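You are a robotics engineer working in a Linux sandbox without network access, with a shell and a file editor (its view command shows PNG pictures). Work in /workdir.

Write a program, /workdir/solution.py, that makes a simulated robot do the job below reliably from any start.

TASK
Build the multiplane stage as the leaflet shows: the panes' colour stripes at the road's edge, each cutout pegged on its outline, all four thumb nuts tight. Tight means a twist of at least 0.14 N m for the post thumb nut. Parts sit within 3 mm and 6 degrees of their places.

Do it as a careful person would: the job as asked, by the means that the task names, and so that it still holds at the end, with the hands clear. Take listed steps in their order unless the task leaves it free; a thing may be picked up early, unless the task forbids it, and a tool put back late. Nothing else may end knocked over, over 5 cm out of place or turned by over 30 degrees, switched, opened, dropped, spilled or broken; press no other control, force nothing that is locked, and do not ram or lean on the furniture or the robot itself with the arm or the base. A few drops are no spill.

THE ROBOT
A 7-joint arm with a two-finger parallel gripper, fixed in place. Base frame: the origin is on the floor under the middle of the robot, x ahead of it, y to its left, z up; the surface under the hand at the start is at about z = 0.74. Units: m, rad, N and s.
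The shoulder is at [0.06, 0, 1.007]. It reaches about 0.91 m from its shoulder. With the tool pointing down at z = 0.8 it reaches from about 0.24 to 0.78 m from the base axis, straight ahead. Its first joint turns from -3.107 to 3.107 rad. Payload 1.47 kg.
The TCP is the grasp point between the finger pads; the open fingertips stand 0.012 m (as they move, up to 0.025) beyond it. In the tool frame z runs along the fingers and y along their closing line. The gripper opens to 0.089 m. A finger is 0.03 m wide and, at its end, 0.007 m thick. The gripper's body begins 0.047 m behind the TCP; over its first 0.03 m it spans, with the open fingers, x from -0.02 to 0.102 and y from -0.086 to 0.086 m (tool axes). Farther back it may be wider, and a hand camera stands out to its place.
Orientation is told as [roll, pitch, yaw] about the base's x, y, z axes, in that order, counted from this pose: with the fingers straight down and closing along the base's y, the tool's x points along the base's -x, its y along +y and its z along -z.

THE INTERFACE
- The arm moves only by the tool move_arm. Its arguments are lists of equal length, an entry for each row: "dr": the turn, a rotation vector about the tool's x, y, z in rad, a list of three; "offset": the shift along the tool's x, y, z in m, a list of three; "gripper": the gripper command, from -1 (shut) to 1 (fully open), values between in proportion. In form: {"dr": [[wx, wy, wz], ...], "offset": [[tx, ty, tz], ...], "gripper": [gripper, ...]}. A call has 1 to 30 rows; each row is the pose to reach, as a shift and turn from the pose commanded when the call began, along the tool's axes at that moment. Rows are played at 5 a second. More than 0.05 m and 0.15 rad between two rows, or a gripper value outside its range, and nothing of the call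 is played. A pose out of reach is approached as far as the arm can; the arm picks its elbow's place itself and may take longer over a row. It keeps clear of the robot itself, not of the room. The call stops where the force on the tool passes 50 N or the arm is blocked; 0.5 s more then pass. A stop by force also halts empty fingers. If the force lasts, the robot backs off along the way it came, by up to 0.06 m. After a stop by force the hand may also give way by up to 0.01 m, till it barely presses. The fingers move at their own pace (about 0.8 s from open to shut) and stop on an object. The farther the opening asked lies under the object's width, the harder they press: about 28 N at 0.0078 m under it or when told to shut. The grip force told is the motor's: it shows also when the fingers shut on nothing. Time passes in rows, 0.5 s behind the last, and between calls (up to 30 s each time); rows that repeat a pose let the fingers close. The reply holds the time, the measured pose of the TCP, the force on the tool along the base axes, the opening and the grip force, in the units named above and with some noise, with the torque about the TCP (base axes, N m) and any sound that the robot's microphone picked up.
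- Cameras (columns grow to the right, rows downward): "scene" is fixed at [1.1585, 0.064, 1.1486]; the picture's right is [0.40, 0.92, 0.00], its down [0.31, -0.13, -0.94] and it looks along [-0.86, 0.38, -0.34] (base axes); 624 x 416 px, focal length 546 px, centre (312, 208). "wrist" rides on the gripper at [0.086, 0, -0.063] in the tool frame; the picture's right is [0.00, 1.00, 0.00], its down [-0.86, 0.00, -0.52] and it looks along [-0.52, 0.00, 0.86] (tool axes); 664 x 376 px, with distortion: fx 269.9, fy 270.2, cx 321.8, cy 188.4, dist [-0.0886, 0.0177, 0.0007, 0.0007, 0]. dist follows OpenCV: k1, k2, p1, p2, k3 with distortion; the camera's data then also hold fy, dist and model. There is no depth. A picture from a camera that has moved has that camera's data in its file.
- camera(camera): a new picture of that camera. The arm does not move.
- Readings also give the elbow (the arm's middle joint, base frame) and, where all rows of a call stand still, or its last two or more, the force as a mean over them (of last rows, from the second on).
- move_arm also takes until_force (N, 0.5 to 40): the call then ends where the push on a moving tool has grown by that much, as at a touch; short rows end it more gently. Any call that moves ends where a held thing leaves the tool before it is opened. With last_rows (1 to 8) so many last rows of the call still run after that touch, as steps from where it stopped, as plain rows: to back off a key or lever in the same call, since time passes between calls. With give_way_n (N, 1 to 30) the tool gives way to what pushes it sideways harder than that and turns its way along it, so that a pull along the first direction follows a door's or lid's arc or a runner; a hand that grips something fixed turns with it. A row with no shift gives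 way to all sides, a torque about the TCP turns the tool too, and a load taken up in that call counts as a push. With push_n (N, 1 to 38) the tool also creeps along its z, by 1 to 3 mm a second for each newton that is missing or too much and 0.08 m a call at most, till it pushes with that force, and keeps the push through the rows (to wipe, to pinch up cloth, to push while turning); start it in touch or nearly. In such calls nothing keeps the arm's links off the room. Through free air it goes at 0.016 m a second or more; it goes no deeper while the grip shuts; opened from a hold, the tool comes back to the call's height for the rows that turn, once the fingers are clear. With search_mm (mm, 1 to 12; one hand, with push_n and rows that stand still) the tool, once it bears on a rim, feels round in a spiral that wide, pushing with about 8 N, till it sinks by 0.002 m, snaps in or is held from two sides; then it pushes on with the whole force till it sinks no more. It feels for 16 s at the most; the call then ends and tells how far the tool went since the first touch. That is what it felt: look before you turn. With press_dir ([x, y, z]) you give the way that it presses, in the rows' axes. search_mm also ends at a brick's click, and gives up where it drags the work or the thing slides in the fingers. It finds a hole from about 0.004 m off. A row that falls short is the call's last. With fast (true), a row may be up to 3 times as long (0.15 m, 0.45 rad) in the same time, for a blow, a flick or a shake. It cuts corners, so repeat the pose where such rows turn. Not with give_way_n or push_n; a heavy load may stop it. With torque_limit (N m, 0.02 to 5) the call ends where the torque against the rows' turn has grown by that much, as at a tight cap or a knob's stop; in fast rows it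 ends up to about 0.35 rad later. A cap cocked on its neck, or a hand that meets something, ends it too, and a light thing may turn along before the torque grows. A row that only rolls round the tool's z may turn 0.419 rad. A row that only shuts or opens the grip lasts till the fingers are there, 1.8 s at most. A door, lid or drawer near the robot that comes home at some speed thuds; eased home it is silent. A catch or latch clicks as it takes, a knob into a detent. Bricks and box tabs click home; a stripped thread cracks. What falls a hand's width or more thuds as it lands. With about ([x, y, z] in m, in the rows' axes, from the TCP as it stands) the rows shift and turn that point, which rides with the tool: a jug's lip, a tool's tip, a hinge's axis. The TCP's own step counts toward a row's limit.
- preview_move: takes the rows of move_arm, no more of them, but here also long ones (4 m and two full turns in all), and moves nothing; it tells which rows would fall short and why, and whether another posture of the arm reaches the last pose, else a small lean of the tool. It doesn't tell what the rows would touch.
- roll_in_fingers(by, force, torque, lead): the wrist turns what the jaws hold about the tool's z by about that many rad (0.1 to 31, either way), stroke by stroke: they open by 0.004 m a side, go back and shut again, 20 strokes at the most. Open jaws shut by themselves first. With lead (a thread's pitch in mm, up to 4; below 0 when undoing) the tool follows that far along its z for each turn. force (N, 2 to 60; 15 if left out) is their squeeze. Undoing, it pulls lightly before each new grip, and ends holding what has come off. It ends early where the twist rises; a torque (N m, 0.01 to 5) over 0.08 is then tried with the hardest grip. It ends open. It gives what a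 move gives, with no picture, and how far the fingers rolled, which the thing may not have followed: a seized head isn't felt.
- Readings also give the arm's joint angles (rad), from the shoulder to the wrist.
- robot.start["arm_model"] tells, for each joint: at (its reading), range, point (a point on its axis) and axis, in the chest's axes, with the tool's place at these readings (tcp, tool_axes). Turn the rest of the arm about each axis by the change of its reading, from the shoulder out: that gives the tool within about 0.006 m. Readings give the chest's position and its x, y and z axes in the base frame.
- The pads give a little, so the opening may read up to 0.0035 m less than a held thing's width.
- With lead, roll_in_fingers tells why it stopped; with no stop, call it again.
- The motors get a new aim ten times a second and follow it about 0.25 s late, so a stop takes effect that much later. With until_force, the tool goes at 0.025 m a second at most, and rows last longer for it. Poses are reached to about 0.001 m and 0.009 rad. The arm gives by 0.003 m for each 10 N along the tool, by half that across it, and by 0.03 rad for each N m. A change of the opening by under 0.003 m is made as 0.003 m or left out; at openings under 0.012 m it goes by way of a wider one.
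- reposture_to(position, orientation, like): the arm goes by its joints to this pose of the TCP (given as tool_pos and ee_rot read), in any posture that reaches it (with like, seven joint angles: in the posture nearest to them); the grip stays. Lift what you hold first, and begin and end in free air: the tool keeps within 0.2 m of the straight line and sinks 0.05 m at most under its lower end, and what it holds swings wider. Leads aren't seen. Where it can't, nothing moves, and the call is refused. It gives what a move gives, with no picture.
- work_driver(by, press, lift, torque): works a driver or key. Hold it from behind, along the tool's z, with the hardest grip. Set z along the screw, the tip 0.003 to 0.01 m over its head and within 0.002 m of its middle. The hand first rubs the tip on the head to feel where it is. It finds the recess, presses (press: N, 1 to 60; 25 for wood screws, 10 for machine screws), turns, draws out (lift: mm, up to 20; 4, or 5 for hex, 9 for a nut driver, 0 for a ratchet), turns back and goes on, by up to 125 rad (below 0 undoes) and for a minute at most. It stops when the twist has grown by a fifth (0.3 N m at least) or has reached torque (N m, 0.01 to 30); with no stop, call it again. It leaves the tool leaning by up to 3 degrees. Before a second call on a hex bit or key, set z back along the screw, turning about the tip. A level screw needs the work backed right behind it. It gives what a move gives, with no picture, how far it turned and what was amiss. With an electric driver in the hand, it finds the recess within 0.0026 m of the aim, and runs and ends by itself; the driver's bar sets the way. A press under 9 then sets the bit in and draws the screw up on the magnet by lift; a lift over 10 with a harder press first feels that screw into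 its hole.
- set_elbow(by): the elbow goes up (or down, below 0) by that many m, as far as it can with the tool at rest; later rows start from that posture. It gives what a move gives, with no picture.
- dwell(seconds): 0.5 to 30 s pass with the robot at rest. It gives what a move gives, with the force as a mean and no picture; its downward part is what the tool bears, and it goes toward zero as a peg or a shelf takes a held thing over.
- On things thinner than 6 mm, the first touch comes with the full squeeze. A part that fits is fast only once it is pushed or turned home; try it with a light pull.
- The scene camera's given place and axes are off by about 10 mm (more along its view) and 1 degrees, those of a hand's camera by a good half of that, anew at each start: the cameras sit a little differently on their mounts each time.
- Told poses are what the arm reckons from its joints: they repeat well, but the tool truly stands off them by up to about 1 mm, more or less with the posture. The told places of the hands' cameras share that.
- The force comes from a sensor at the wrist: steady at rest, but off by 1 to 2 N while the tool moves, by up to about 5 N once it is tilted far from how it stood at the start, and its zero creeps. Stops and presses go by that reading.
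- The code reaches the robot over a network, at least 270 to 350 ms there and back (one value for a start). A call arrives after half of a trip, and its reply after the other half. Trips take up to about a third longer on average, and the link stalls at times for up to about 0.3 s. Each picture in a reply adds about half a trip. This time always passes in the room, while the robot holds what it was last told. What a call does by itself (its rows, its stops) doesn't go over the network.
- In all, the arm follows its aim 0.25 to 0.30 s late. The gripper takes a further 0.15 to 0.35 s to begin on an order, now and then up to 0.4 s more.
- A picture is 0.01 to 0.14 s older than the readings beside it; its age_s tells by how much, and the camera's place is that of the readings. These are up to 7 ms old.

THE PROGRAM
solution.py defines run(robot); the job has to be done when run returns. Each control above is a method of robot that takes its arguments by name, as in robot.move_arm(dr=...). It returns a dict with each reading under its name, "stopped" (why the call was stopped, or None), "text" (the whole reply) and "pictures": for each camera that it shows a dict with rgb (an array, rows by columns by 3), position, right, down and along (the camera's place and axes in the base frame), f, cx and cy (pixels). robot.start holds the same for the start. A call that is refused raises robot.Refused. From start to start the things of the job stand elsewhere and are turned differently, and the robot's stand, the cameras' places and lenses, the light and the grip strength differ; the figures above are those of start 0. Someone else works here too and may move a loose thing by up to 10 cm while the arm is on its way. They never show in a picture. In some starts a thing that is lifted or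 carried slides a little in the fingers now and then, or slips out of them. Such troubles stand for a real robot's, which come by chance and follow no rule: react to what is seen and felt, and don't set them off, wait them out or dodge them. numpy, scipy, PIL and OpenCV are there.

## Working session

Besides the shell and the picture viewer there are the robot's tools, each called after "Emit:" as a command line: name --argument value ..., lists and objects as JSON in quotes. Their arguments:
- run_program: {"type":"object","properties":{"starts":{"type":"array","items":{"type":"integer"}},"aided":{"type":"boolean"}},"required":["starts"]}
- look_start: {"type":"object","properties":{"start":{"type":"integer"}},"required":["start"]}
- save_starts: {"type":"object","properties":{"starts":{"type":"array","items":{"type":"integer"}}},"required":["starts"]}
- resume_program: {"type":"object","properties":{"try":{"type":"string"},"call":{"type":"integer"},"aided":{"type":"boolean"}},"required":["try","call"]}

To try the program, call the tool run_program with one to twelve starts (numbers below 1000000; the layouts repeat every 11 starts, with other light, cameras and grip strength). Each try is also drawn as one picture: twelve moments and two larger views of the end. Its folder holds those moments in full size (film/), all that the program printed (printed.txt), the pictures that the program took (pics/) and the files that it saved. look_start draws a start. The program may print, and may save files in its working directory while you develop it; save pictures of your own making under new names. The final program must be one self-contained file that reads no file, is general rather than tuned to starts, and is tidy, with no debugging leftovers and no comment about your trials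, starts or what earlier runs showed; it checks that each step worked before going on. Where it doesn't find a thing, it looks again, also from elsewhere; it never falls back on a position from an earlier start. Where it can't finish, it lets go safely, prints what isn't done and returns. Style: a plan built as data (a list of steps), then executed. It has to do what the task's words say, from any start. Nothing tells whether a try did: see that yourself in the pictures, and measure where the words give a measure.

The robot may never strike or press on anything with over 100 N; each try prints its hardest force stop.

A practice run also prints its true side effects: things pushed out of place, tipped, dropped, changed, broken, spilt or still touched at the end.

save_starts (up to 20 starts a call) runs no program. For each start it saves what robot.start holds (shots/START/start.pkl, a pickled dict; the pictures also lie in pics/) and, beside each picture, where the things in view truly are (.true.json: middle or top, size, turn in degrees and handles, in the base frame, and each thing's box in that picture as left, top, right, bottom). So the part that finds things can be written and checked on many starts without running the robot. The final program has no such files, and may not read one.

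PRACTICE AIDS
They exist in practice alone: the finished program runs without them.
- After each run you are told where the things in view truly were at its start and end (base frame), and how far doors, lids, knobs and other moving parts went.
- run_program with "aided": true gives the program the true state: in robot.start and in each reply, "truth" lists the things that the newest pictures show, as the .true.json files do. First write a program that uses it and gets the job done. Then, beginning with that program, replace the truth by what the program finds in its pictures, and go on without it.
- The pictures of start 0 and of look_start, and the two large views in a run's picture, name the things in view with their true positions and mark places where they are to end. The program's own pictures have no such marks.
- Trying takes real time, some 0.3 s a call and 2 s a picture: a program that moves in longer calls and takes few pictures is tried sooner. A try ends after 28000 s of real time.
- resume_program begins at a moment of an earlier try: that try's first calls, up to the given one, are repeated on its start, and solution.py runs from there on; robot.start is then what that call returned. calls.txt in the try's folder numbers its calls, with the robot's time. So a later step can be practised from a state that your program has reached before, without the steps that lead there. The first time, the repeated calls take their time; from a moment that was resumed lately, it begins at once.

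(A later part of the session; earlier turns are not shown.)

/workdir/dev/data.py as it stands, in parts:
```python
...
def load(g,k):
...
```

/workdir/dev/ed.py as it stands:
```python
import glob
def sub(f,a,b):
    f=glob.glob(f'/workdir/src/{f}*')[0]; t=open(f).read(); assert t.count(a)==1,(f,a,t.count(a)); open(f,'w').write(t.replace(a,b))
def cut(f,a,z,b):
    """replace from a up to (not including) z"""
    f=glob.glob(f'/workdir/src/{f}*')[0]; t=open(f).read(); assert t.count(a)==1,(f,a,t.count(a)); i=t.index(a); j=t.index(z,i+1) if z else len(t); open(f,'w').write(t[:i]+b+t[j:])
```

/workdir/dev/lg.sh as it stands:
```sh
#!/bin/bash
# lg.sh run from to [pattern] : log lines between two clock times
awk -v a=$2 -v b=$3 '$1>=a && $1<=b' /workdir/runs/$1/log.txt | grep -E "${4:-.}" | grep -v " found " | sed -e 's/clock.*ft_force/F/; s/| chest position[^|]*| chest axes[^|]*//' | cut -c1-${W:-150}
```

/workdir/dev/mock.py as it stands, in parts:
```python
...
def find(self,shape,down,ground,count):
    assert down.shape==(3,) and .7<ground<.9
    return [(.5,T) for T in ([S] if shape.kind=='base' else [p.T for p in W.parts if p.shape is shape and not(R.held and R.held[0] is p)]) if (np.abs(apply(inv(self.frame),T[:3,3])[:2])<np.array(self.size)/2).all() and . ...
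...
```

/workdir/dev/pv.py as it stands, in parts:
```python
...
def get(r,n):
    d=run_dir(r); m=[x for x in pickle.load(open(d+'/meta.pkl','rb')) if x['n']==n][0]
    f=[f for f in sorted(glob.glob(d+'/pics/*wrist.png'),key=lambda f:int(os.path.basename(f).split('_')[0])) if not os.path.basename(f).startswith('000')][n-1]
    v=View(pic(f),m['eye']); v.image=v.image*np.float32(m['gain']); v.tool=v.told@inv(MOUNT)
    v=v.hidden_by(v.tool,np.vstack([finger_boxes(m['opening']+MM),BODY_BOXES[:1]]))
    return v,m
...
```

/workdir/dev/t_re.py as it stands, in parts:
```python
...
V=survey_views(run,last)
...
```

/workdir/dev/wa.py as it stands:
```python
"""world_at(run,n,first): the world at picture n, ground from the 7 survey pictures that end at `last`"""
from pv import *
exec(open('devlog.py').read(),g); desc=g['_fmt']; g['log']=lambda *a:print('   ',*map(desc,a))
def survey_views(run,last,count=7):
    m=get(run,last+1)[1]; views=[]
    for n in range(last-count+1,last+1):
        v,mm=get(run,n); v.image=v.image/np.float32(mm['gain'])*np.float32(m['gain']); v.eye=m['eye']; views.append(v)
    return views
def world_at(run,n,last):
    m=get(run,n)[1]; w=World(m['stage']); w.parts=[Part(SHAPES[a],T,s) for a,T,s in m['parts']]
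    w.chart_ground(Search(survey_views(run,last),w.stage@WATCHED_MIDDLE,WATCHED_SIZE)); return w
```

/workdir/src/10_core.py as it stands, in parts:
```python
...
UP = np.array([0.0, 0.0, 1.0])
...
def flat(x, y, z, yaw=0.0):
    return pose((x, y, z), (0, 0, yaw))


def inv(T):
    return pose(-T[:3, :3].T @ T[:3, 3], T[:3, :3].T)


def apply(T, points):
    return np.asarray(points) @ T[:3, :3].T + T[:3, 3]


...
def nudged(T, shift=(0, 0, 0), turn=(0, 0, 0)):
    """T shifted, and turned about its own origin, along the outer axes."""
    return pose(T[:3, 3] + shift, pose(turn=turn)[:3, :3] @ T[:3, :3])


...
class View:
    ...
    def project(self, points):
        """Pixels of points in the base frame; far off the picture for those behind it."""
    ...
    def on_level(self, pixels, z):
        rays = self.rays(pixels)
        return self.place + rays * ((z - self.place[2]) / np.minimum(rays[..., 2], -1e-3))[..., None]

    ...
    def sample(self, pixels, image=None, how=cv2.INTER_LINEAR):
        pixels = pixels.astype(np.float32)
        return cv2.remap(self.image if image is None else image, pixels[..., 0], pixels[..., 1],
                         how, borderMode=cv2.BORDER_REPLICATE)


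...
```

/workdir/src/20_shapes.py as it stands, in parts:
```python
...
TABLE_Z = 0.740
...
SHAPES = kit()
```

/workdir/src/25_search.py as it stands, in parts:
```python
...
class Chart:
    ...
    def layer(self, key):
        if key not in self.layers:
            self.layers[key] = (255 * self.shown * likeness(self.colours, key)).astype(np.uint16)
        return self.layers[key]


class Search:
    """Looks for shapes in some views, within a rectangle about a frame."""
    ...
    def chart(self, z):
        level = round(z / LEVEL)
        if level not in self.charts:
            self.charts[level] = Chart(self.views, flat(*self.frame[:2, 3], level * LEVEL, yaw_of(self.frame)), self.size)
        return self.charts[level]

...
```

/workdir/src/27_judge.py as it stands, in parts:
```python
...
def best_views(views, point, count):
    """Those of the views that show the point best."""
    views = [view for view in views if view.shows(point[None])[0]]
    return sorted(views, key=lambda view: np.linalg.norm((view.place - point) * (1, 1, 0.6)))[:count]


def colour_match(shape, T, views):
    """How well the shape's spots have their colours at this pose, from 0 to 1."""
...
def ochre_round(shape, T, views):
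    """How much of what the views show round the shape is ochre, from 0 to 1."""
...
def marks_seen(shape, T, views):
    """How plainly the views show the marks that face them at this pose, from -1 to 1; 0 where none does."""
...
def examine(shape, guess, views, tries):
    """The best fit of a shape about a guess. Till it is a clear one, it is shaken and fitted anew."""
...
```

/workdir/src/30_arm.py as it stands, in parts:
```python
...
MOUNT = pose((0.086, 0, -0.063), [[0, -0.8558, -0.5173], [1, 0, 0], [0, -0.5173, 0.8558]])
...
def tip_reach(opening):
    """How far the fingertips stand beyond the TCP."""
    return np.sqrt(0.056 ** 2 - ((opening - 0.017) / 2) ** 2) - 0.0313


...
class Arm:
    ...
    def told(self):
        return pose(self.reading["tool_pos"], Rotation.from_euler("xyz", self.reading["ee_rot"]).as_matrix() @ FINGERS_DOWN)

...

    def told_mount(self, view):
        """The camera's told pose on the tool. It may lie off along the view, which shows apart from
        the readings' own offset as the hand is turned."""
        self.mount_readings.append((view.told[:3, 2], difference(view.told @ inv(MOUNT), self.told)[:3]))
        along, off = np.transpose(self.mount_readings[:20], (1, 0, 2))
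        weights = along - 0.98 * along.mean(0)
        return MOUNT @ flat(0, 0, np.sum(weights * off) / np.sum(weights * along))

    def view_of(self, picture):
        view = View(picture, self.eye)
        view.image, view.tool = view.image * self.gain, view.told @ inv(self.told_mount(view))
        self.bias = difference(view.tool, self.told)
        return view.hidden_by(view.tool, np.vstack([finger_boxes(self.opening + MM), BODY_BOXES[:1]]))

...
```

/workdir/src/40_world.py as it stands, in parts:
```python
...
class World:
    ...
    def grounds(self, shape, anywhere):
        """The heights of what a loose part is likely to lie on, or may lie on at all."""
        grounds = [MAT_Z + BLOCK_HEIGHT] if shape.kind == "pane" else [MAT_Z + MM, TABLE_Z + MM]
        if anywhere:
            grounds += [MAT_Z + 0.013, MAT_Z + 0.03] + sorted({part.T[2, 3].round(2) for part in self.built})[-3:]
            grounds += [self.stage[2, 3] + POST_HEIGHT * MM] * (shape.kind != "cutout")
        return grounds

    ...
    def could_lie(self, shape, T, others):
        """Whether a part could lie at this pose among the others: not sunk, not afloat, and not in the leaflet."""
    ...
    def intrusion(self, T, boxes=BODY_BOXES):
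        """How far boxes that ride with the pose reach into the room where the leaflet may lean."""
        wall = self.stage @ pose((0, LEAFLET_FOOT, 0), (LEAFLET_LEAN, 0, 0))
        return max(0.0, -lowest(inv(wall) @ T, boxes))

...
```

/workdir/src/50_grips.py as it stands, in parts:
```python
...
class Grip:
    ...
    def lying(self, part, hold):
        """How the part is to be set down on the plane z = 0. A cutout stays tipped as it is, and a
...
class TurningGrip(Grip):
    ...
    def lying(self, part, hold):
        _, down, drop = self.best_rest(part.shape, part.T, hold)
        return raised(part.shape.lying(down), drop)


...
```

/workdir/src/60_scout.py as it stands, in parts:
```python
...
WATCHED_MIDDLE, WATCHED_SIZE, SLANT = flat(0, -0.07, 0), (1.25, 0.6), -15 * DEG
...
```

```bash
cd /workdir/dev; export OMP_NUM_THREADS=1; python - <<'E'
from ed import *
cut('30','    def told_mount(self, view):','    def view_of(self, picture):','''    def told_mount(self, view):
        """The camera's told pose on the tool. Its offset from the usual place turns with the hand, and so
        shows apart from the readings' own offset, which is level and stays put."""
        tool = view.told @ inv(MOUNT)
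        self.mount_readings.append(np.c_[tool[:3, :3], np.eye(3), tool[:3, 3] - self.told[:3, 3]])
        rows = np.vstack(self.mount_readings[:40] + [np.c_[np.diag([0.1, 0.1, 0.1, 0.25, 0.25, 2]), np.zeros(6)]])
        return nudged(MOUNT, np.linalg.lstsq(rows[:, :6], rows[:, 6], rcond=None)[0][:3])

''')
sub('30','- 0.0313','- 0.03085')
E
sed -n '/def told_mount/,/def look/p' ../src/30_arm.py; cd ..; W=170 dev/lg.sh 022_start99 0 4000 "TAKE thumb|TROUBLE|INSPECT thumb|PUT|refit thumb|put down|pulled|missing" | head -90
```

```text
    def told_mount(self, view):
        """The camera's told pose on the tool. Its offset from the usual place turns with the hand, and so
        shows apart from the readings' own offset, which is level and stays put."""
        tool = view.told @ inv(MOUNT)
        self.mount_readings.append(np.c_[tool[:3, :3], np.eye(3), tool[:3, 3] - self.told[:3, 3]])
        rows = np.vstack(self.mount_readings[:40] + [np.c_[np.diag([0.1, 0.1, 0.1, 0.25, 0.25, 2]), np.zeros(6)]])
        return nudged(MOUNT, np.linalg.lstsq(rows[:, :6], rows[:, 6], rcond=None)[0][:3])

    def view_of(self, picture):
        view = View(picture, self.eye)
        view.image, view.tool = view.image * self.gain, view.told @ inv(self.told_mount(view))
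        self.bias = difference(view.tool, self.told)
        return view.hidden_by(view.tool, np.vstack([finger_boxes(self.opening + MM), BODY_BOXES[:1]]))

    def look(self):
  43 p13 missing []
  43 p13 TAKE thumb nut <113.9 -4.9 3.3 y-2.1 t0.0> g0,0/105 f1 l0 d10
  60 p14 refit thumb nut 0.644 0.922 0.922 [0.3 0.4 0.1 -0.7 2.2 -0.3] tilt 0.13
  62 p15 refit thumb nut 0.23 0.462 0.0714 [0.1 0.0 0.1 -0.9 2.0 -0.3] tilt 0.124
  62 p15 TROUBLE the thumb nut isn't where it was
 127 p25 INSPECT thumb nut 0.555 0.779 0 <113.4 -73.8 2.5 y0.7 t0.8>
 127 p25 missing []
 127 p25 TAKE thumb nut <-116.1 -71.0 3.3 y-1.2 t0.0> g0,0/119 f1 l0 d10
 140 p26 refit thumb nut 0.587 0.91 0.911 [0.1 0.3 0.1 -0.9 2.7 -0.4] tilt 0.161
 142 p27 refit thumb nut 0.297 0.564 0.271 [0.1 0.0 -0.0 0.1 3.0 -0.8] tilt 0.175
 142 p27 TROUBLE the thumb nut isn't where it was
 206 p37 INSPECT thumb nut 0.613 0.77 0 <-116.2 -70.6 2.6 y-4.9 t2.0>
 206 p37 missing []
 206 p37 TAKE thumb nut <122.0 58.2 3.3 y-15.7 t0.0> g0,0/119 f1 l0 d10
 216 p38 refit thumb nut 0.608 0.892 0.893 [0.2 0.3 0.1 -1.1 3.0 0.2] tilt 0.184
 218 p39 refit thumb nut 0.588 0.866 0.848 [0.2 -0.1 0.1 -2.2 3.1 -0.1] tilt 0.218
 230 p39 TROUBLE the thumb nut slipped out of the fingers
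 296 p49 INSPECT thumb nut
 321 p52 INSPECT thumb nut 0.234 0.37 0.953 <193.6 -73.6 11.9 y0.6 t118.5>
 342 p55 INSPECT thumb nut 0.191 0.364 0 <-121.0 37.3 18.7 y-1.4 t13.9>
 415 p66 INSPECT thumb nut 0.285 0.374 0.726 <73.3 -205.5 9.6 y-70.8 t112.4>
 431 p69 INSPECT thumb nut 0.218 0.388 0 <-367.5 -237.3 0.5 y-90.4 t94.2>
 431 p69 missing ['thumb nut']
 431 p69 TAKE thumb nut <-117.1 38.5 3.3 y0.6 t0.0> g0,0/119 f1 l0 d10
 447 p70 refit thumb nut 0.615 0.919 0.919 [0.4 0.2 0.1 -0.7 1.5 -0.3] tilt 0.0949
 449 p71 refit thumb nut 0.631 0.822 0.74 [0.0 0.1 0.1 -1.5 2.1 -0.8] tilt 0.147
 459 p72 PUT DOWN <-173.4 -89.5 3.4 y45.0 t0.0>
 471 p73 put down at -0.296
 502 p76 INSPECT thumb nut 0.478 0.637 0 <-174.3 -90.8 2.6 y-26.3 t1.5>
 502 p76 TAKE thumb nut <113.5 -73.8 3.3 y0.7 t0.0> g0,0/75 f1 l0 d10
 518 p77 refit thumb nut 0.696 0.946 0.946 [0.4 0.2 0.0 -0.2 1.1 0.6] tilt 0.0658
 521 p78 refit thumb nut 0.683 0.876 0.816 [0.0 -0.1 0.1 -1.6 -0.1 0.8] tilt 0.0913
 530 p79 PUT DOWN <147.6 -80.5 3.3 y60.0 t0.0>
 543 p80 put down at -0.159
 572 p83 INSPECT thumb nut 0.564 0.729 0 <146.9 -80.7 2.6 y59.7 t1.1>
 572 p83 TAKE thumb nut <-115.9 -70.8 3.4 y-4.8 t0.0> g0,0/0 f0 l10 d10
 591 p84 refit thumb nut 0.817 0.974 0.974 [-0.3 0.4 0.0 -0.3 0.1 -0.6] tilt 0.0159
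 594 p85 refit thumb nut 0.546 0.808 0.658 [0.1 0.1 -0.0 -0.4 -0.8 -0.5] tilt 0.0517
 604 p86 PUT DOWN <-134.4 -95.5 3.4 y45.0 t0.0>
 618 p87 put down at 0.114
 646 p90 INSPECT thumb nut 0.476 0.658 0 <-134.8 -95.7 2.7 y47.5 t1.1>
 787 p108 PUT DOWN <143.8 -9.3 4.3 y90.0 t21.0>
 800 p109 put down at 0.458
 932 p124 TROUBLE the medium riser slipped out of the fingers
1026 p137 INSPECT thumb nut 0.124 0.218 0 <75.8 -126.3 1.9 y5.2 t26.3>
1112 p148 INSPECT thumb nut
1112 p148 missing ['thumb nut']
1466 p195 TROUBLE the cat slipped out of the fingers
1560 p208 INSPECT thumb nut 0.346 0.452 0.828 <69.8 -206.8 10.3 y124.9 t106.0>
1577 p211 INSPECT thumb nut 0.164 0.27 0 <-19.0 -19.9 22.1 y27.3 t92.8>
1600 p214 INSPECT thumb nut
1681 p225 INSPECT thumb nut 0.291 0.413 0 <61.5 -188.9 13.0 y80.4 t81.3>
1702 p228 INSPECT thumb nut 0.401 0.561 0 <108.0 116.2 0.0 y-124.8 t75.2>
1716 p231 INSPECT thumb nut 0.331 0.468 0 <-50.8 -29.8 6.5 y-31.1 t21.5>
1716 p231 missing []
1716 p231 TAKE thumb nut <108.0 116.2 0.0 y-141.8 t75.2> g0,0/1015 f1 l-15 d5 sh-6
1749 p232 refit thumb nut 0.393 0.457 0.466 [-1.7 2.2 -0.5 -3.7 -3.0 -2.4] tilt 74.9
1752 p233 refit thumb nut 0.234 0.304 0.27 [-1.0 -0.4 0.1 -2.1 -1.0 2.4] tilt 74.8
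1752 p233 TROUBLE the thumb nut isn't where it was
1809 p243 INSPECT thumb nut 0.244 0.327 0.854 <55.3 60.5 99.6 y174.9 t97.6>
1890 p254 INSPECT thumb nut 0.211 0.302 0.897 <46.6 66.1 87.2 y-167.1 t107.9>
1890 p254 missing ['thumb nut']
1925 p259 TAKE thumb nut <147.3 -80.4 3.1 y59.7 t0.0> g0,0/29 f1 l0 d7
1934 p260 refit thumb nut 0.631 0.909 0.909 [0.5 -0.0 0.1 -0.0 3.0 0.1] tilt 0.17
1937 p261 refit thumb nut 0.637 0.885 0.861 [0.1 0.0 0.4 0.7 1.7 0.7] tilt 0.107
1965 p263 pulled 2.46 True 0.0917 [0.7 0.2 -0.1]
2083 p264 TAKE thumb nut <-174.0 -91.6 3.1 y-26.2 t0.0> g0,0/90 f0 l0 d7
2091 p265 refit thumb nut 0.769 0.954 0.955 [-0.3 0.2 0.0 -1.5 -0.3 -0.0] tilt 0.0867
2094 p266 refit thumb nut 0.665 0.829 0.719 [-0.2 0.0 0.2 -3.1 -2.7 -0.1] tilt 0.235
2121 p268 pulled 2.72 True 0.0324 [1.7 -0.4 0.3]
2272 p269 TAKE thumb nut <-135.0 -95.7 3.1 y47.4 t0.0> g0,0/59 f0 l0 d7
2278 p270 refit thumb nut 0.775 0.942 0.942 [-0.2 0.1 0.1 -0.1 -1.3 -1.0] tilt 0.0766
2281 p271 refit thumb nut 0.613 0.797 0.678 [-0.2 0.1 0.1 0.8 -3.1 -1.2] tilt 0.183
2309 p273 pulled 2.21 True -0.0492 [1.9 -0.6 0.1]
2439 p274 TROUBLE no thumb nut was found
2510 p284 INSPECT thumb nut 0.301 0.349 0.607 <-25.0 -16.9 96.0 y108.0 t99.7>
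2528 p287 INSPECT thumb nut 0.31 0.407 0 <72.5 63.3 108.1 y1.2 t10.7>
2543 p290 INSPECT thumb nut 0.383 0.614 0 <0.4 -24.9 8.3 y79.2 t85.0>
2543 p290 missing []
2543 p290 TROUBLE the thumb nut can't be gripped where it lies
2637 p300 INSPECT thumb nut 0.423 0.54 0 <4.2 -20.3 5.9 y90.5 t93.1>
2651 p303 INSPECT thumb nut 0.319 0.378 0.873 <-18.2 -16.0 93.4 y-42.3 t117.9>
2675 p306 INSPECT thumb nut 0.156 0.274 0 <84.4 -209.4 -2.5 y-39.1 t66.6>
2675 p306 missing []
2675 p306 TROUBLE the thumb nut can't be gripped where it lies
2774 p316 INSPECT thumb nut 0.315 0.524 0 <13.3 -29.2 13.7 y-84.0 t81.4>
2790 p319 INSPECT thumb nut 0.431 0.598 0 <10.2 -18.3 5.8 y-85.1 t86.8>
2804 p322 INSPECT thumb nut 0.384 0.504 0.91 <-20.3 -8.2 98.3 y-60.0 t88.4>
2804 p322 missing []
2804 p322 TROUBLE the thumb nut can't be gripped where it lies
```

```bash
cd /workdir/dev; export OMP_NUM_THREADS=1; W=250 ./lg.sh 022_start99 216 300; python - <<'E'
import pickle
T=pickle.load(open('/workdir/runs/022_start99/truth.pkl','rb'))
last=None
for k,t in enumerate(T):
    n=[(x.get('name'),x.get('middle'),x.get('size')) for x in t or [] if 'nut' in str(x.get('name'))]
    if n and n!=last and 30<k<70: print(k+1,n)
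    last=n or last
E
python pv.py raw 022_start99:39 022_start99:40 022_start99:43 022_start99:44 022_start99:45 022_start99:46
```

```text
 216 p38 refit thumb nut 0.608 0.892 0.893 [0.2 0.3 0.1 -1.1 3.0 0.2] tilt 0.184
 218 p39 refit thumb nut 0.588 0.866 0.848 [0.2 -0.1 0.1 -2.2 3.1 -0.1] tilt 0.218
 225 p39 gripped 0.0203 0.0203 [0.5 0.1 0.3 2.2 3.3 -1.5]
 230 p39 TROUBLE the thumb nut slipped out of the fingers
 240 p40 straightened [0.878, -0.175, 0.744, 2.292, 0.159, 0.63, -0.044] [1.59, -0.161, 0.045, 2.239, -0.017, 0.709, 0.082] None
 253 p43 straightened [1.513, 0.152, -0.951, 1.984, 0.524, 0.935, -1.281] [0.456, 0.061, 0.154, 1.944, 0.34, 0.96, -1.136] None
 259 p46 relocate [np.float64(0.86), np.float64(0.86), np.float64(0.42), np.float64(0.31)] [0.0 0.0 -0.0 -0.0 -0.0 -0.2]
 296 p49 INSPECT thumb nut
```

View /workdir/tmp/a.png

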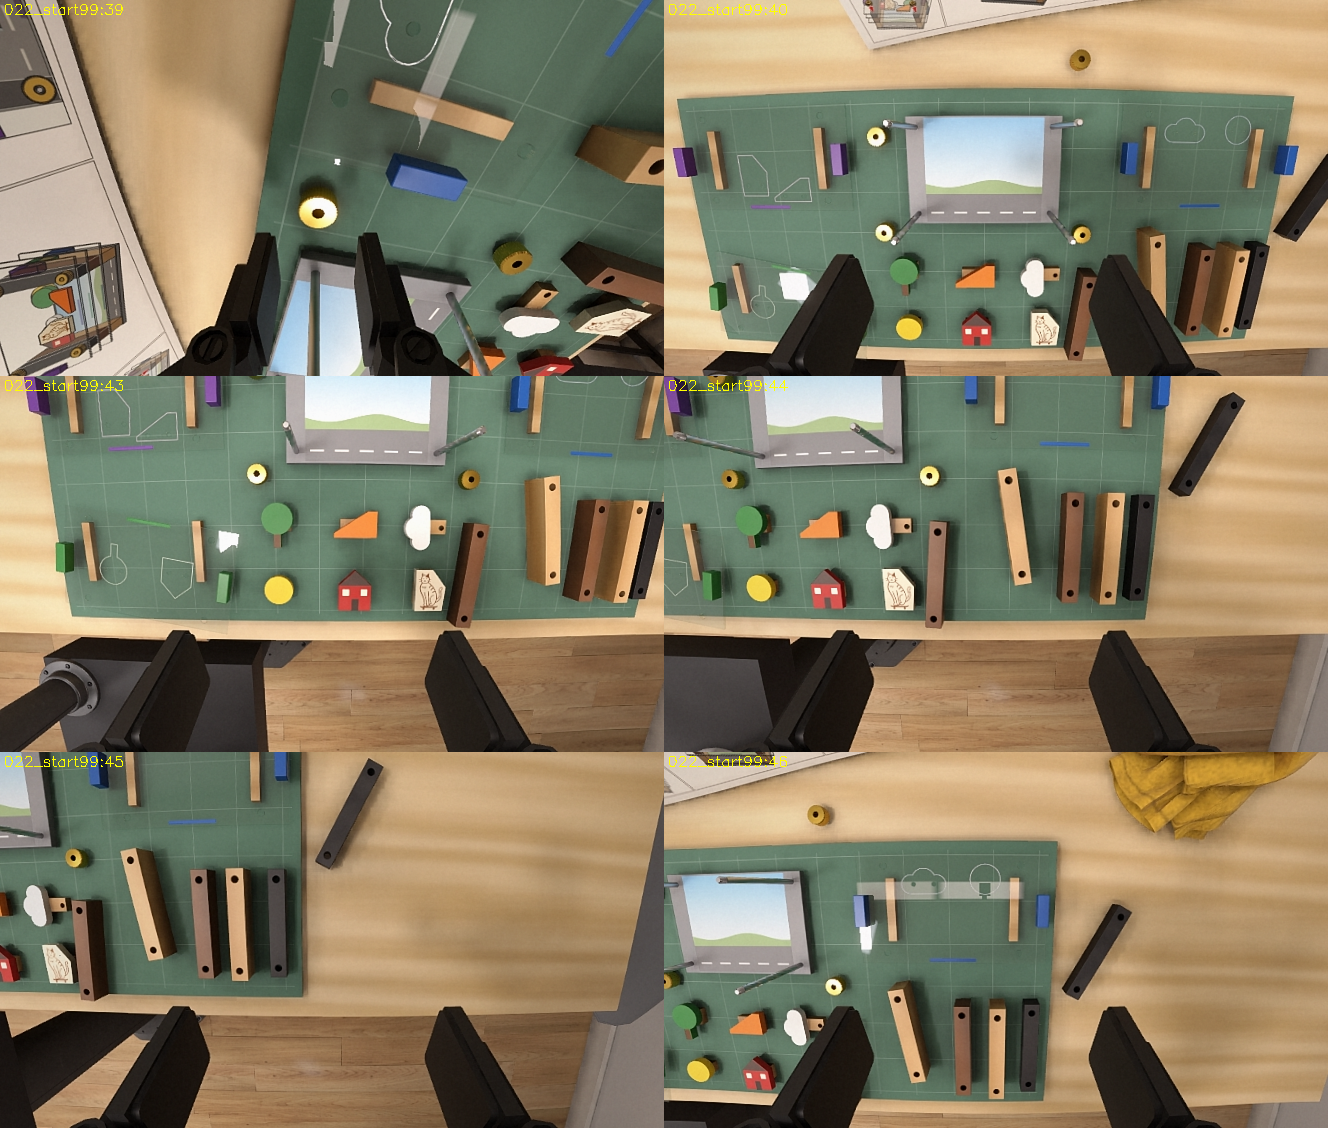

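```bash
cd /workdir/dev; export OMP_NUM_THREADS=1; cat t_re.py; cat > t_nut9.py <<'E'
from wa import *
run='022_start99'; sh=SHAPES['thumb nut']
w=world_at(run,46,46); V=survey_views(run,46)
p=V[0].on_level(np.array([1080-664,60.]),TABLE_Z+.008); print('at',apply(inv(w.stage),p)*1000)
S=Search(V,w.stage@WATCHED_MIDDLE,WATCHED_SIZE)
for down in sh.downs+[UP]:
  for gr in w.grounds(sh,False):
    print(down.round(1),gr,[(round(float(s),2),(apply(inv(w.stage),T[:3,3])[:2]*1000).round().tolist()) for s,T in S.find(sh,down,gr,10)])
for down in (-UP,UP):
    T=flat(*p[:2],TABLE_Z)@sh.lying(down); f=examine(sh,T,V,10); vs=best_views(V,p,3)
    print(desc(inv(w.stage)@f.T),f.merit,f.score,colour_match(sh,f.T,vs),ochre_round(sh,f.T,vs),marks_seen(sh,f.T,vs),w.could_lie(sh,f.T,w.parts),w.intrusion(f.T,sh.bounds),len(vs))
px=V[0].project(p[None]+np.array([[0,0,0],[.005,0,0],[.02,0,0],[0,.02,0],[-.02,0,0]])); print(V[0].sample(px[None]).round())
E
python t_nut9.py; python pv.py full 022_start99:226 022_start99:227 022_start99:228 022_start99:233
```

```text
"""t_re.py run n last shape : candidates of a shape in the survey that ends at picture `last`"""
from wa import *
import time
run,n,last,name=sys.argv[1],int(sys.argv[2]),int(sys.argv[3]),sys.argv[4]; tidy=len(sys.argv)>5
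w=world_at(run,n,last); sh=SHAPES[name]
if tidy: w.parts=[p for p in w.parts if p.shape is not sh and p.shape.radius>=sh.radius]
else: w.parts=[p for p in w.parts if p.shape is not sh or p.seat is not None]
V=survey_views(run,last)
for p in w.built: V=[v.hidden_by(p.T,p.shape.boxes) for v in V]
se=Search(V,w.stage@WATCHED_MIDDLE,WATCHED_SIZE); t=time.time(); seen=[]
for k,f in enumerate(candidates(se,sh,sh.face_up if tidy else sh.downs,w.grounds(sh,not tidy),lambda T:w.could_lie(sh,T,w.parts) and not overlaps(sh,T,seen))):
    print(run,name,'%.2f'%f.merit,desc(inv(w.stage)@f.T),round(time.time()-t)); seen.append(Part(sh,f.T))
    if k==4: break
at [105.576  119.9911 -10.6952]
[-0. -0. -1.] 0.75 [(0.82, [-116.0, -68.0]), (0.78, [115.0, -71.0]), (0.73, [-116.0, 40.0]), (0.59, [103.0, 121.0]), (0.54, [73.0, -182.0]), (0.33, [76.0, -194.0]), (0.3, [196.0, -77.0]), (0.27, [214.0, -179.0]), (0.24, [499.0, 151.0]), (0.23, [301.0, -203.0])]
[-0. -0. -1.] 0.741 [(0.83, [-117.0, -69.0]), (0.78, [114.0, -72.0]), (0.75, [-120.0, 39.0]), (0.63, [102.0, 120.0]), (0.53, [69.0, -183.0]), (0.36, [72.0, -204.0]), (0.35, [195.0, -78.0]), (0.28, [213.0, -183.0]), (0.26, [501.0, 153.0]), (0.25, [-51.0, 177.0])]
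[ 0.  1. -0.] 0.75 [(0.74, [70.0, -212.0]), (0.74, [76.0, -182.0]), (0.7, [64.0, -182.0]), (0.7, [94.0, -212.0]), (0.65, [58.0, -209.0]), (0.64, [-41.0, 160.0]), (0.62, [-53.0, 160.0]), (0.61, [-32.0, 178.0]), (0.6, [52.0, 160.0]), (0.6, [22.0, 160.0])]
[ 0.  1. -0.] 0.741 [(0.74, [72.0, -186.0]), (0.73, [60.0, -186.0]), (0.7, [69.0, -207.0]), (0.69, [81.0, -213.0]), (0.63, [-45.0, 165.0]), (0.63, [114.0, -72.0]), (0.61, [0.0, 171.0]), (0.61, [-117.0, -72.0]), (0.6, [-12.0, 171.0]), (0.6, [-117.0, -60.0])]
[0. 0. 1.] 0.75 [(0.66, [-117.0, -69.0]), (0.61, [114.0, -72.0]), (0.56, [69.0, -183.0]), (0.55, [102.0, 117.0]), (0.53, [-117.0, 39.0]), (0.36, [75.0, 174.0]), (0.34, [-123.0, 162.0]), (0.32, [-36.0, 171.0]), (0.31, [504.0, 144.0]), (0.31, [474.0, 111.0])]
[0. 0. 1.] 0.741 [(0.61, [105.0, 120.0]), (0.6, [111.0, -72.0]), (0.59, [-120.0, -69.0]), (0.54, [-120.0, 39.0]), (0.5, [72.0, -201.0]), (0.5, [66.0, -186.0]), (0.38, [-129.0, 168.0]), (0.37, [-51.0, 168.0]), (0.36, [69.0, 177.0]), (0.35, [-30.0, 177.0])]
<105.3 120.5 -6.2 y-1.0 t2.2> 0.6234591005113154 0.8314063900457404 0.5623273 0.08389398471775408 0.0 False 0.022635991280764656 3
<105.6 120.8 -19.1 y101.4 t178.0> 0.4927382792255064 0.6249486156968349 0.62164724 0.10290862311970214 0.45726264 False 0.022893549881568352 3
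[[[ 59.  31.   0.]
  [130.  96.  38.]
  [231. 196. 152.]
  [223. 184. 136.]
  [232. 200. 156.]]]
```

View /workdir/tmp/a.png

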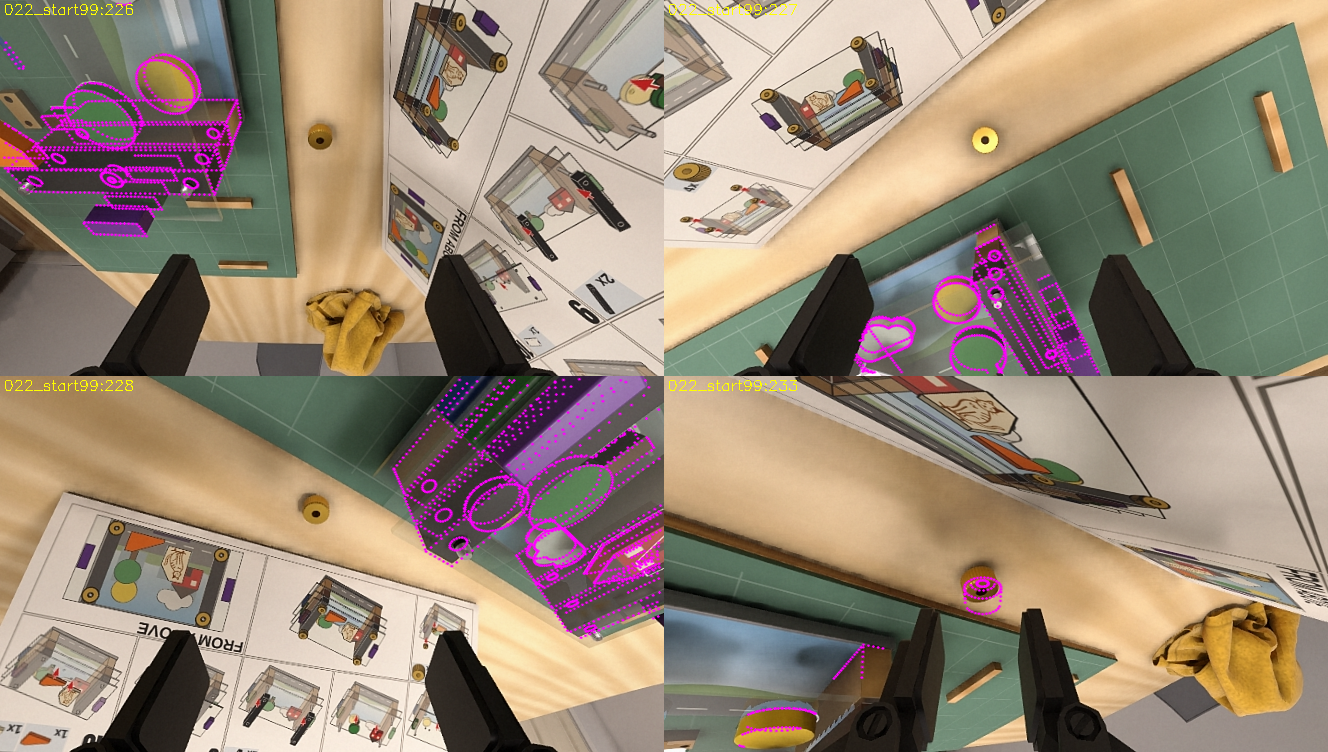

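```bash
cd /workdir/dev; export OMP_NUM_THREADS=1; cat > t_table.py <<'E'
from wa import *
ims=[]
for run in sys.argv[1:]:
    V=survey_views(run,13); m=get(run,14)[1]; S=m['stage']
    ch=Search(V,S@WATCHED_MIDDLE,WATCHED_SIZE).chart(TABLE_Z)
    im=np.clip(ch.colours,0,255).astype(np.uint8)[::-1,:,::-1][:75]
    wood=ndimage.binary_opening(ch.layer('wood')>80,iterations=2)[::-1][:75]
    im=np.hstack([im,np.dstack([wood*255]*3).astype(np.uint8)//2+im//2]).copy(); im[38,::4]=(255,0,255)
    cv2.putText(im,run[-3:],(3,14),0,.4,(0,255,255),1); ims.append(im)
cv2.imwrite('/workdir/tmp/a.png',cv2.resize(np.vstack(ims),None,fx=1.3,fy=1.3))
E
python t_table.py $(cd ../runs; ls -d 022_start*)
```

```text
(no output)
```

View /workdir/tmp/a.png

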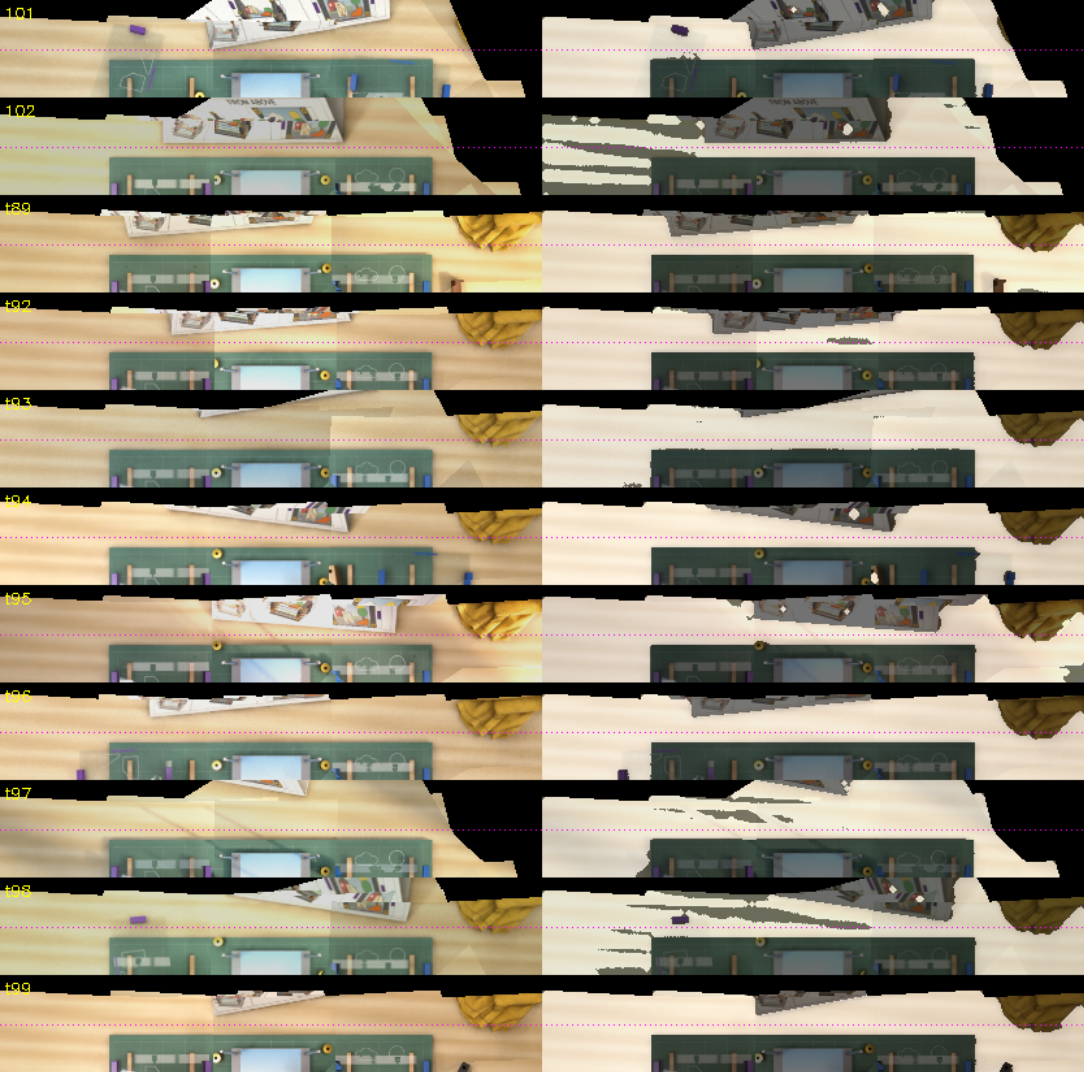

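```bash
cd /workdir; t=$(grep "get tight" runs/022_start92/log.txt | awk '{print $1}'); grep -B42 -A16 "get tight" runs/022_start92/log.txt | grep -v found | sed 's/ F \[/ F[/' | cut -c1-175
```

```text
1464 p145 TAKE thumb nut <127.6 -75.7 4.1 y95.5 t0.0> g0,0/150 f0 l0 d5
1468 p146 refit thumb nut 0.756 0.881 0.881 [-0.2 -0.3 -0.0 1.6 0.6 0.3] tilt 0.0978
1470 p147 refit thumb nut 0.682 0.793 0.721 [-0.0 -0.2 0.0 2.8 -0.4 1.5] tilt 0.16
1476 p147 gripped 0.0204 0.0203 [-0.5 -0.2 -0.3 -3.3 -2.4 -0.4]
1480 p148 hold 0.627 [0.4 0.1 0.8 -0.1 1.5 -0.0] slid 0.658 [-0.1 0.1 1.4 -0.4 -1.3 0.1]
1480 p148 INSERT thumb nut(74,-48) 0.0126
1485 p149 hold 0.675 [0.4 -0.1 0.8 -0.2 3.1 -0.0] slid 0.729 [0.0 -0.1 1.2 -0.2 18.1 0.1]
1485 p149 stage 0.696 107 [-0.5 0.6 0.0 0.0 -0.0 2.7]
1487 p149 settled 0.492
1489 p149 lower True 7.8 [0.3 0.1 0.7] [-0.02, 0.06, 0.0]
1490 p149 lower True 7.8 [0.3 0.0 0.7] [-0.01, 0.07, 0.0]
1490 p149 nut at 7.8
1495 p149 pulled 2.23 False 4.66 [0.3 0.1 0.0]
1499 p150 hold 0.139 [0.1 -0.1 0.2 0.2 -0.7 -0.1] slid 0.535 [-0.0 -0.2 3.3 -4.2 143.5 0.1]
1499 p150 stage 0.699 110 [0.1 -0.0 0.0 0.0 -0.0 1.3]
1501 p150 settled 0.479
1504 p150 lower True 5.51 [0.4 -0.1 0.7] [0.0, 0.05, 0.0]
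1505 p150 lower True 5.51 [0.6 -0.1 0.6] [0.0, 0.06, 0.0]
1505 p150 nut at 5.51
1509 p150 pulled 2.24 False 4.85 [0.4 0.0 -0.2]
1514 p151 hold 0.572 [0.0 -0.1 0.0 -0.7 0.2 0.1] slid 0.583 [0.0 -0.1 0.0 -5.1 14.7 0.8]
1514 p151 stage 0.664 102 [-0.0 0.2 0.0 0.0 0.0 0.8]
1516 p151 settled 0.253
1518 p151 lower True 4.61 [0.3 -1.9 -1.6] [-0.11, 0.07, 0.01]
1519 p151 lower True 4.61 [-0.5 -2.6 -0.2] [-0.03, 0.09, 0.01]
1519 p151 nut at 4.61
1525 p151 pulled 2.24 True 0.353 [0.8 -0.6 -0.2]
1525 p151 SCREW 4.46 -0.62 172
1534 p151 off aim [3.0 0.9 3.6 1.1 -9.6 -1.3] 825] | ee_rot: [-0.096, 0.089, -1.162] | ft_force: [2.9, 1.6, 4.9] | mean force: [2.16, 1.07, 3.22] | ft_torque: [0.01, 0.01, 0.0
1534 p151    shut q7 -2.05 [3.2 0.9 3.6] F[2.9 1.6 4.9] M [1.0 1.0 1.0] 0 21.2 None
1537 p151 off aim [-2.5 -1.5 -4.5 3.7 9.2 -0.4] ool_pos: [0.6243, -0.0731, 0.88] | ee_rot: [-0.103, 0.096, -1.163] | ft_force: [0.6, 0.2, 0.1] | ft_torque: [-0.04, 0.08, 0.01]
1542 p151    shut q7 -1.59 [0.1 -0.1 0.7] F[0.5 -0.2 0.7] M [-2.0 7.0 -1.0] 20.4 28.2 None
1575 p151    tightened 2.7 q7 -0.471 [1.3 -2.2 5.0] F[0.7 0.2 0.3] M [-5.0 9.0 1.0] 0 22.8 the grip shut on nothing
1583 p151    shut q7 -1.51 [-0.3 -0.2 0.1] F[-0.4 0.4 0.3] M [-6.0 8.0 3.0] 20.4 27.4 None
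1591 p151    tightened 3.0 q7 1.33 [-0.5 -0.9 -0.3] F[0.9 0.0 0.4] M [-2.0 11.0 1.0] 30.8 0 None
1599 p151    shut q7 -1.41 [0.0 0.4 -0.5] F[-1.7 0.6 1.1] M [-5.0 15.0 1.0] 20.8 27.5 None
1637 p151    tightened 3.0 q7 0.19 [0.1 -0.7 0.5] F[1.2 0.3 0.3] M [-5.0 16.0 2.0] 31.6 0.1 None
1644 p151    shut q7 -1.47 [0.8 -1.0 2.8] F[2.0 -0.2 4.5] M [-8.0 13.0 1.0] 0 23.4 None
1651 p151    shut q7 -1.57 [1.1 -0.1 3.6] F[2.3 0.1 4.6] M [-10.0 9.0 2.0] 0 22.5 None
1659 p151    shut q7 -1.57 [-1.5 0.2 0.0] F[-2.1 0.5 1.4] M [-4.0 22.0 4.0] 20.8 27.5 None
1681 p151    tightened 2.2 q7 0.297 [0.2 -1.7 4.0] F[1.3 -0.1 0.3] M [1.0 17.0 2.0] 32 0 it turns too hard, or the strokes slip, at about 0.04 N m
1689 p151    shut q7 -1.47 [1.3 -0.1 3.4] F[2.7 -0.5 4.3] M [-5.0 14.0 1.0] 0 23.1 None
1691 p151 TROUBLE the thumb nut doesn't get tight
1714 p156 straightened [-0.117, 0.302, -0.766, 1.817, 0.593, 0.942, -1.168] [-1.047, 0.206, 0.271, 1.784, 0.241, 0.923, -0.92] None
1718 p158 relocate [np.float64(0.67), np.float64(0.67), np.float64(0.35), np.float64(0.46)] [-0.9 -0.8 0.1 -0.0 0.0 -16.5]
1746 p161 INSPECT thumb nut 0.392 0.513 0 <64.3 23.5 22.0 y-127.8 t69.8>
1760 p164 INSPECT thumb nut 0.579 0.736 0 <73.9 -47.9 97.3 y90.6 t1.3>
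1760 p164 missing []
1760 p164 FINISH thumb nut(74,-48)
1769 p165 stage 0.715 106 [-0.3 0.4 -0.0 0.0 0.0 -0.8]
1771 p165 SCREW 3.31 -5 180
1779 p165    shut q7 -2.15 [0.1 0.6 0.4] F[3.4 1.4 0.5] M [-4.0 18.0 1.0] 20.8 28.7 None
1782 p165    rolled 6.7 q7 2.06 [-0.7 -1.2 -0.6] F[3.8 -0.8 0.3] M [-1.0 19.0 -2.0] 20.8 27.8 None
1791 p165    shut q7 -2.09 [-0.6 0.4 -0.1] F[3.7 1.2 0.5] M [-3.0 16.0 -1.0] 20.4 27.5 None
1794 p165    rolled 11.1 q7 2.08 [-0.3 -0.7 -1.3] F[4.8 0.4 0.4] M [-2.0 24.0 2.0] 19.6 28.4 None
1803 p165    shut q7 -2.08 [-0.5 0.3 0.6] F[4.0 1.1 0.6] M [-2.0 18.0 2.0] 20.8 28.1 None
1806 p165    rolled 15.5 q7 2.07 [-0.6 -1.0 -0.5] F[4.3 -0.4 0.4] M [-3.0 20.0 2.0] 20.8 27.7 None
```

```bash
cd /workdir; for r in runs/022_start*; do echo ${r: -3} $(grep -E "nut at|pulled|INSERT thumb" $r/log.txt | awk '/INSERT/{printf "| %s ", substr($5,4)} /nut at/{printf "%.1f", $5} /pulled/{printf "%s%.1f ", substr($5,1,1), $6}'); done; cd dev; export OMP_NUM_THREADS=1; python pv.py tcp 022_start92:148 022_start92:149 022_start92:150 022_start92:151
```

```text
101 | (-74,-48) 5.6T-0.0 | (74,48) 5.8F4.5 7.0F4.5 6.2F4.1 6.0F4.9 5.5T-0.0 | (-74,48) 4.5T-0.1 | (74,-48) 6.4T0.1
102
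t89 | (-74,-48) 6.4T0.0 | (74,48) 4.8T-0.0 | (-74,48) 7.2F5.2 6.3T0.1
t92 | (-74,-48) 5.6T-0.0 | (74,48) 6.1T-0.1 | (-74,48) 6.5T-0.3 | (74,-48) 7.8F4.7 5.5F4.8 4.6T0.4
t93 | (-74,-48) 5.5T0.0 | (74,48) 6.1T-0.2 | (-74,48) 6.4T-0.1 | (74,-48) 5.0T-0.0
t94 | (-74,-48) 6.5T-0.0 | (74,48) 6.6T-0.1 | (-74,48) 5.7T0.1 | (74,-48) 5.1T-0.0
t95 | (-74,-48) 8.4F5.1 4.9F4.6 4.9F4.5 4.6T-0.2 | (74,48) 6.1T0.5 | (-74,48) 7.0T0.3 | (74,-48) 6.4T-0.1
t96 | (-74,-48) 5.7T-0.2 | (74,48) 5.0T0.2 | (-74,48) 6.3T-0.1 | (74,-48) 5.7T-0.0
t97 | (-74,-48) 5.2T0.0 | (74,48) 8.4F5.2 | (-74,48) 6.1T0.1 | (74,-48) 5.3T0.1
t98 | (-74,-48) 6.0T-0.0 | (74,48) 5.3T0.1 | (-74,48) 5.2T0.1 | (74,-48) 5.5T0.2
t99 | (-74,-48) 6.4T0.1 | (74,48) 5.4T0.0 | (-74,48) 5.0T-0.0
```

View /workdir/tmp/a.png

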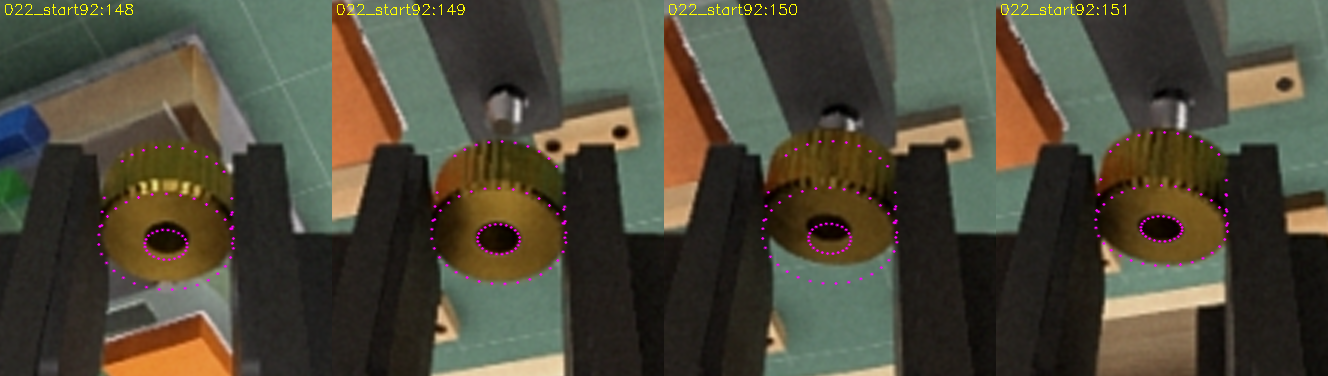

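```bash
cd /workdir; grep -B32 -A8 "get tight" runs/022_start95/log.txt | grep -v found | sed 's/ F \[/ F[/' | cut -c1-165
```

```text
2105 p209 gripped 0.0207 0.0203 [-0.1 -0.2 -1.0 4.7 -4.5 4.9]
2108 p210 hold 0.674 [0.0 0.0 0.0 -0.1 0.8 0.0] slid 0.683 [0.0 0.0 -0.0 -1.0 10.7 0.1]
2108 p210 INSERT thumb nut(74,-48) 0.129
2118 p211 hold 0.725 [-0.0 -0.1 0.0 0.4 1.3 0.0] slid 0.731 [-0.0 -0.1 -0.0 1.4 9.0 0.1]
2118 p211 stage 0.676 19 [-0.4 -0.5 0.0 -0.0 -0.0 -1.6]
2123 p211 settled 0.284
2125 p211 lower True 6.28 [0.4 -0.6 -0.4] [-0.06, 0.01, -0.01]
2127 p211 lower True 6.28 [0.4 0.2 -0.3] [-0.06, 0.0, -0.02]
2127 p211 nut at 6.38
2131 p211 pulled 1.2 True -0.109 [0.3 -0.2 -0.9]
2131 p211 SCREW 6.08 -4.82 180
2140 p211    shut q7 -1.99 [-1.5 -0.5 0.3] F[0.0 -1.1 0.0] M [-6.0 5.0 2.0] 20.5 27.7 None
2144 p211    rolled 5.5 q7 2 [-0.9 -0.7 0.1] F[2.7 -0.9 1.9] M [-10.0 4.0 2.0] 20.5 27.1 None
2153 p211    shut q7 -2.01 [-1.5 -0.5 0.4] F[-0.2 -1.4 -0.3] M [-7.0 2.0 -1.0] 20.7 27.7 None
2156 p211    rolled 9.8 q7 1.99 [-1.2 -0.0 -0.1] F[0.5 -0.1 1.9] M [-3.0 13.0 -3.0] 19.1 27.8 None
2165 p211    shut q7 -2.02 [-1.9 -0.4 0.5] F[0.2 0.6 -0.1] M [-3.0 0.0 0.0] 20.7 27.8 None
2168 p211    rolled 14.1 q7 2.01 [-0.5 -1.5 -0.2] F[1.3 -3.7 2.6] M [-6.0 4.0 1.0] 20.7 27.6 None
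2177 p211    shut q7 -2 [-1.1 -0.5 -0.1] F[0.4 -0.1 -0.1] M [4.0 4.0 -1.0] 19.6 28 None
2180 p211    rolled 18.4 q7 2 [-1.0 -0.6 -0.3] F[2.2 -1.0 -0.4] M [-4.0 3.0 -3.0] 19.6 27.9 None
2189 p211    shut q7 -2.01 [-1.4 -0.7 0.3] F[0.2 -0.4 -0.5] M [-2.0 5.0 -1.0] 20.7 28.5 None
2193 p211    rolled 22.8 q7 2 [-0.8 -0.9 -0.1] F[2.3 -1.4 1.4] M [-9.0 7.0 1.0] 20.7 27.9 None
2201 p211    shut q7 -2.01 [-1.4 -0.5 -0.7] F[0.7 1.0 -0.2] M [-6.0 6.0 -2.0] 19.6 28.1 None
2204 p211    rolled 27.1 q7 2.02 [-0.8 -0.8 -1.1] F[2.0 -1.9 -0.7] M [-2.0 7.0 1.0] 19.6 28.6 None
2213 p211    shut q7 -2.03 [-1.5 -0.7 -0.2] F[0.0 -1.0 -0.5] M [-8.0 5.0 -2.0] 20.7 27.8 None
2217 p211    rolled 31.4 q7 2.02 [-0.8 -1.0 -0.9] F[2.1 -1.2 -0.7] M [-7.0 4.0 -3.0] 20.7 27.7 None
2224 p211    shut q7 0.855 [-1.8 -0.6 0.4] F[0.8 -0.3 -0.3] M [-2.0 5.0 -1.0] 19.1 27.9 None
2241 p211    tightened 3.0 q7 1.75 [-2.3 -0.7 0.1] F[0.3 0.1 -0.4] M [-2.0 5.0 -1.0] 29.7 0.1 None
2247 p211    shut q7 0.857 [0.3 -0.5 0.2] F[0.5 -2.5 0.4] M [-7.0 4.0 -2.0] 19.1 28 None
2262 p211    tightened 1.5 q7 2.69 [-1.1 -0.7 -0.2] F[-0.1 0.2 -0.5] M [-2.0 -1.0 -1.0] 29.7 0.1 the twist at the wrist rose to the torque asked for
2270 p211    shut q7 0.908 [-0.2 0.8 2.4] F[0.5 -0.1 0.5] M [-1.0 3.0 -1.0] 0 22.6 stopped in row 2: the held thing left the tool; the commanded pose is now the meas
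2277 p211    shut q7 0.775 [-0.0 0.8 2.7] F[0.9 0.4 0.9] M [-1.0 6.0 0.0] 0 22.6 None
2284 p211    shut q7 0.768 [-0.2 1.5 3.2] F[-0.1 1.6 1.6] M [0.0 -2.0 0.0] 0 22.6 None
2286 p211 TROUBLE the thumb nut doesn't get tight
2310 p218 relocate [np.float64(0.64), np.float64(0.64), np.float64(0.26), np.float64(0.29)] [0.5 0.3 -0.0 0.0 -0.0 -6.8]
2342 p220 straightened [1.726, 0.658, -1.012, 1.59, 0.86, 1.211, 1.574] [0.812, 0.4, 0.19, 1.593, 0.183, 1.042, 1.965] None
2343 p221 INSPECT thumb nut 0.592 0.74 0 <73.9 -47.9 93.6 y0.8 t1.3>
2343 p221 missing []
2343 p221 FINISH thumb nut(74,-48)
2349 p222 stage 0.655 59.4 [-0.2 0.1 0.0 0.0 -0.0 -0.6]
2351 p222 SCREW -0.374 -5.01 180
```

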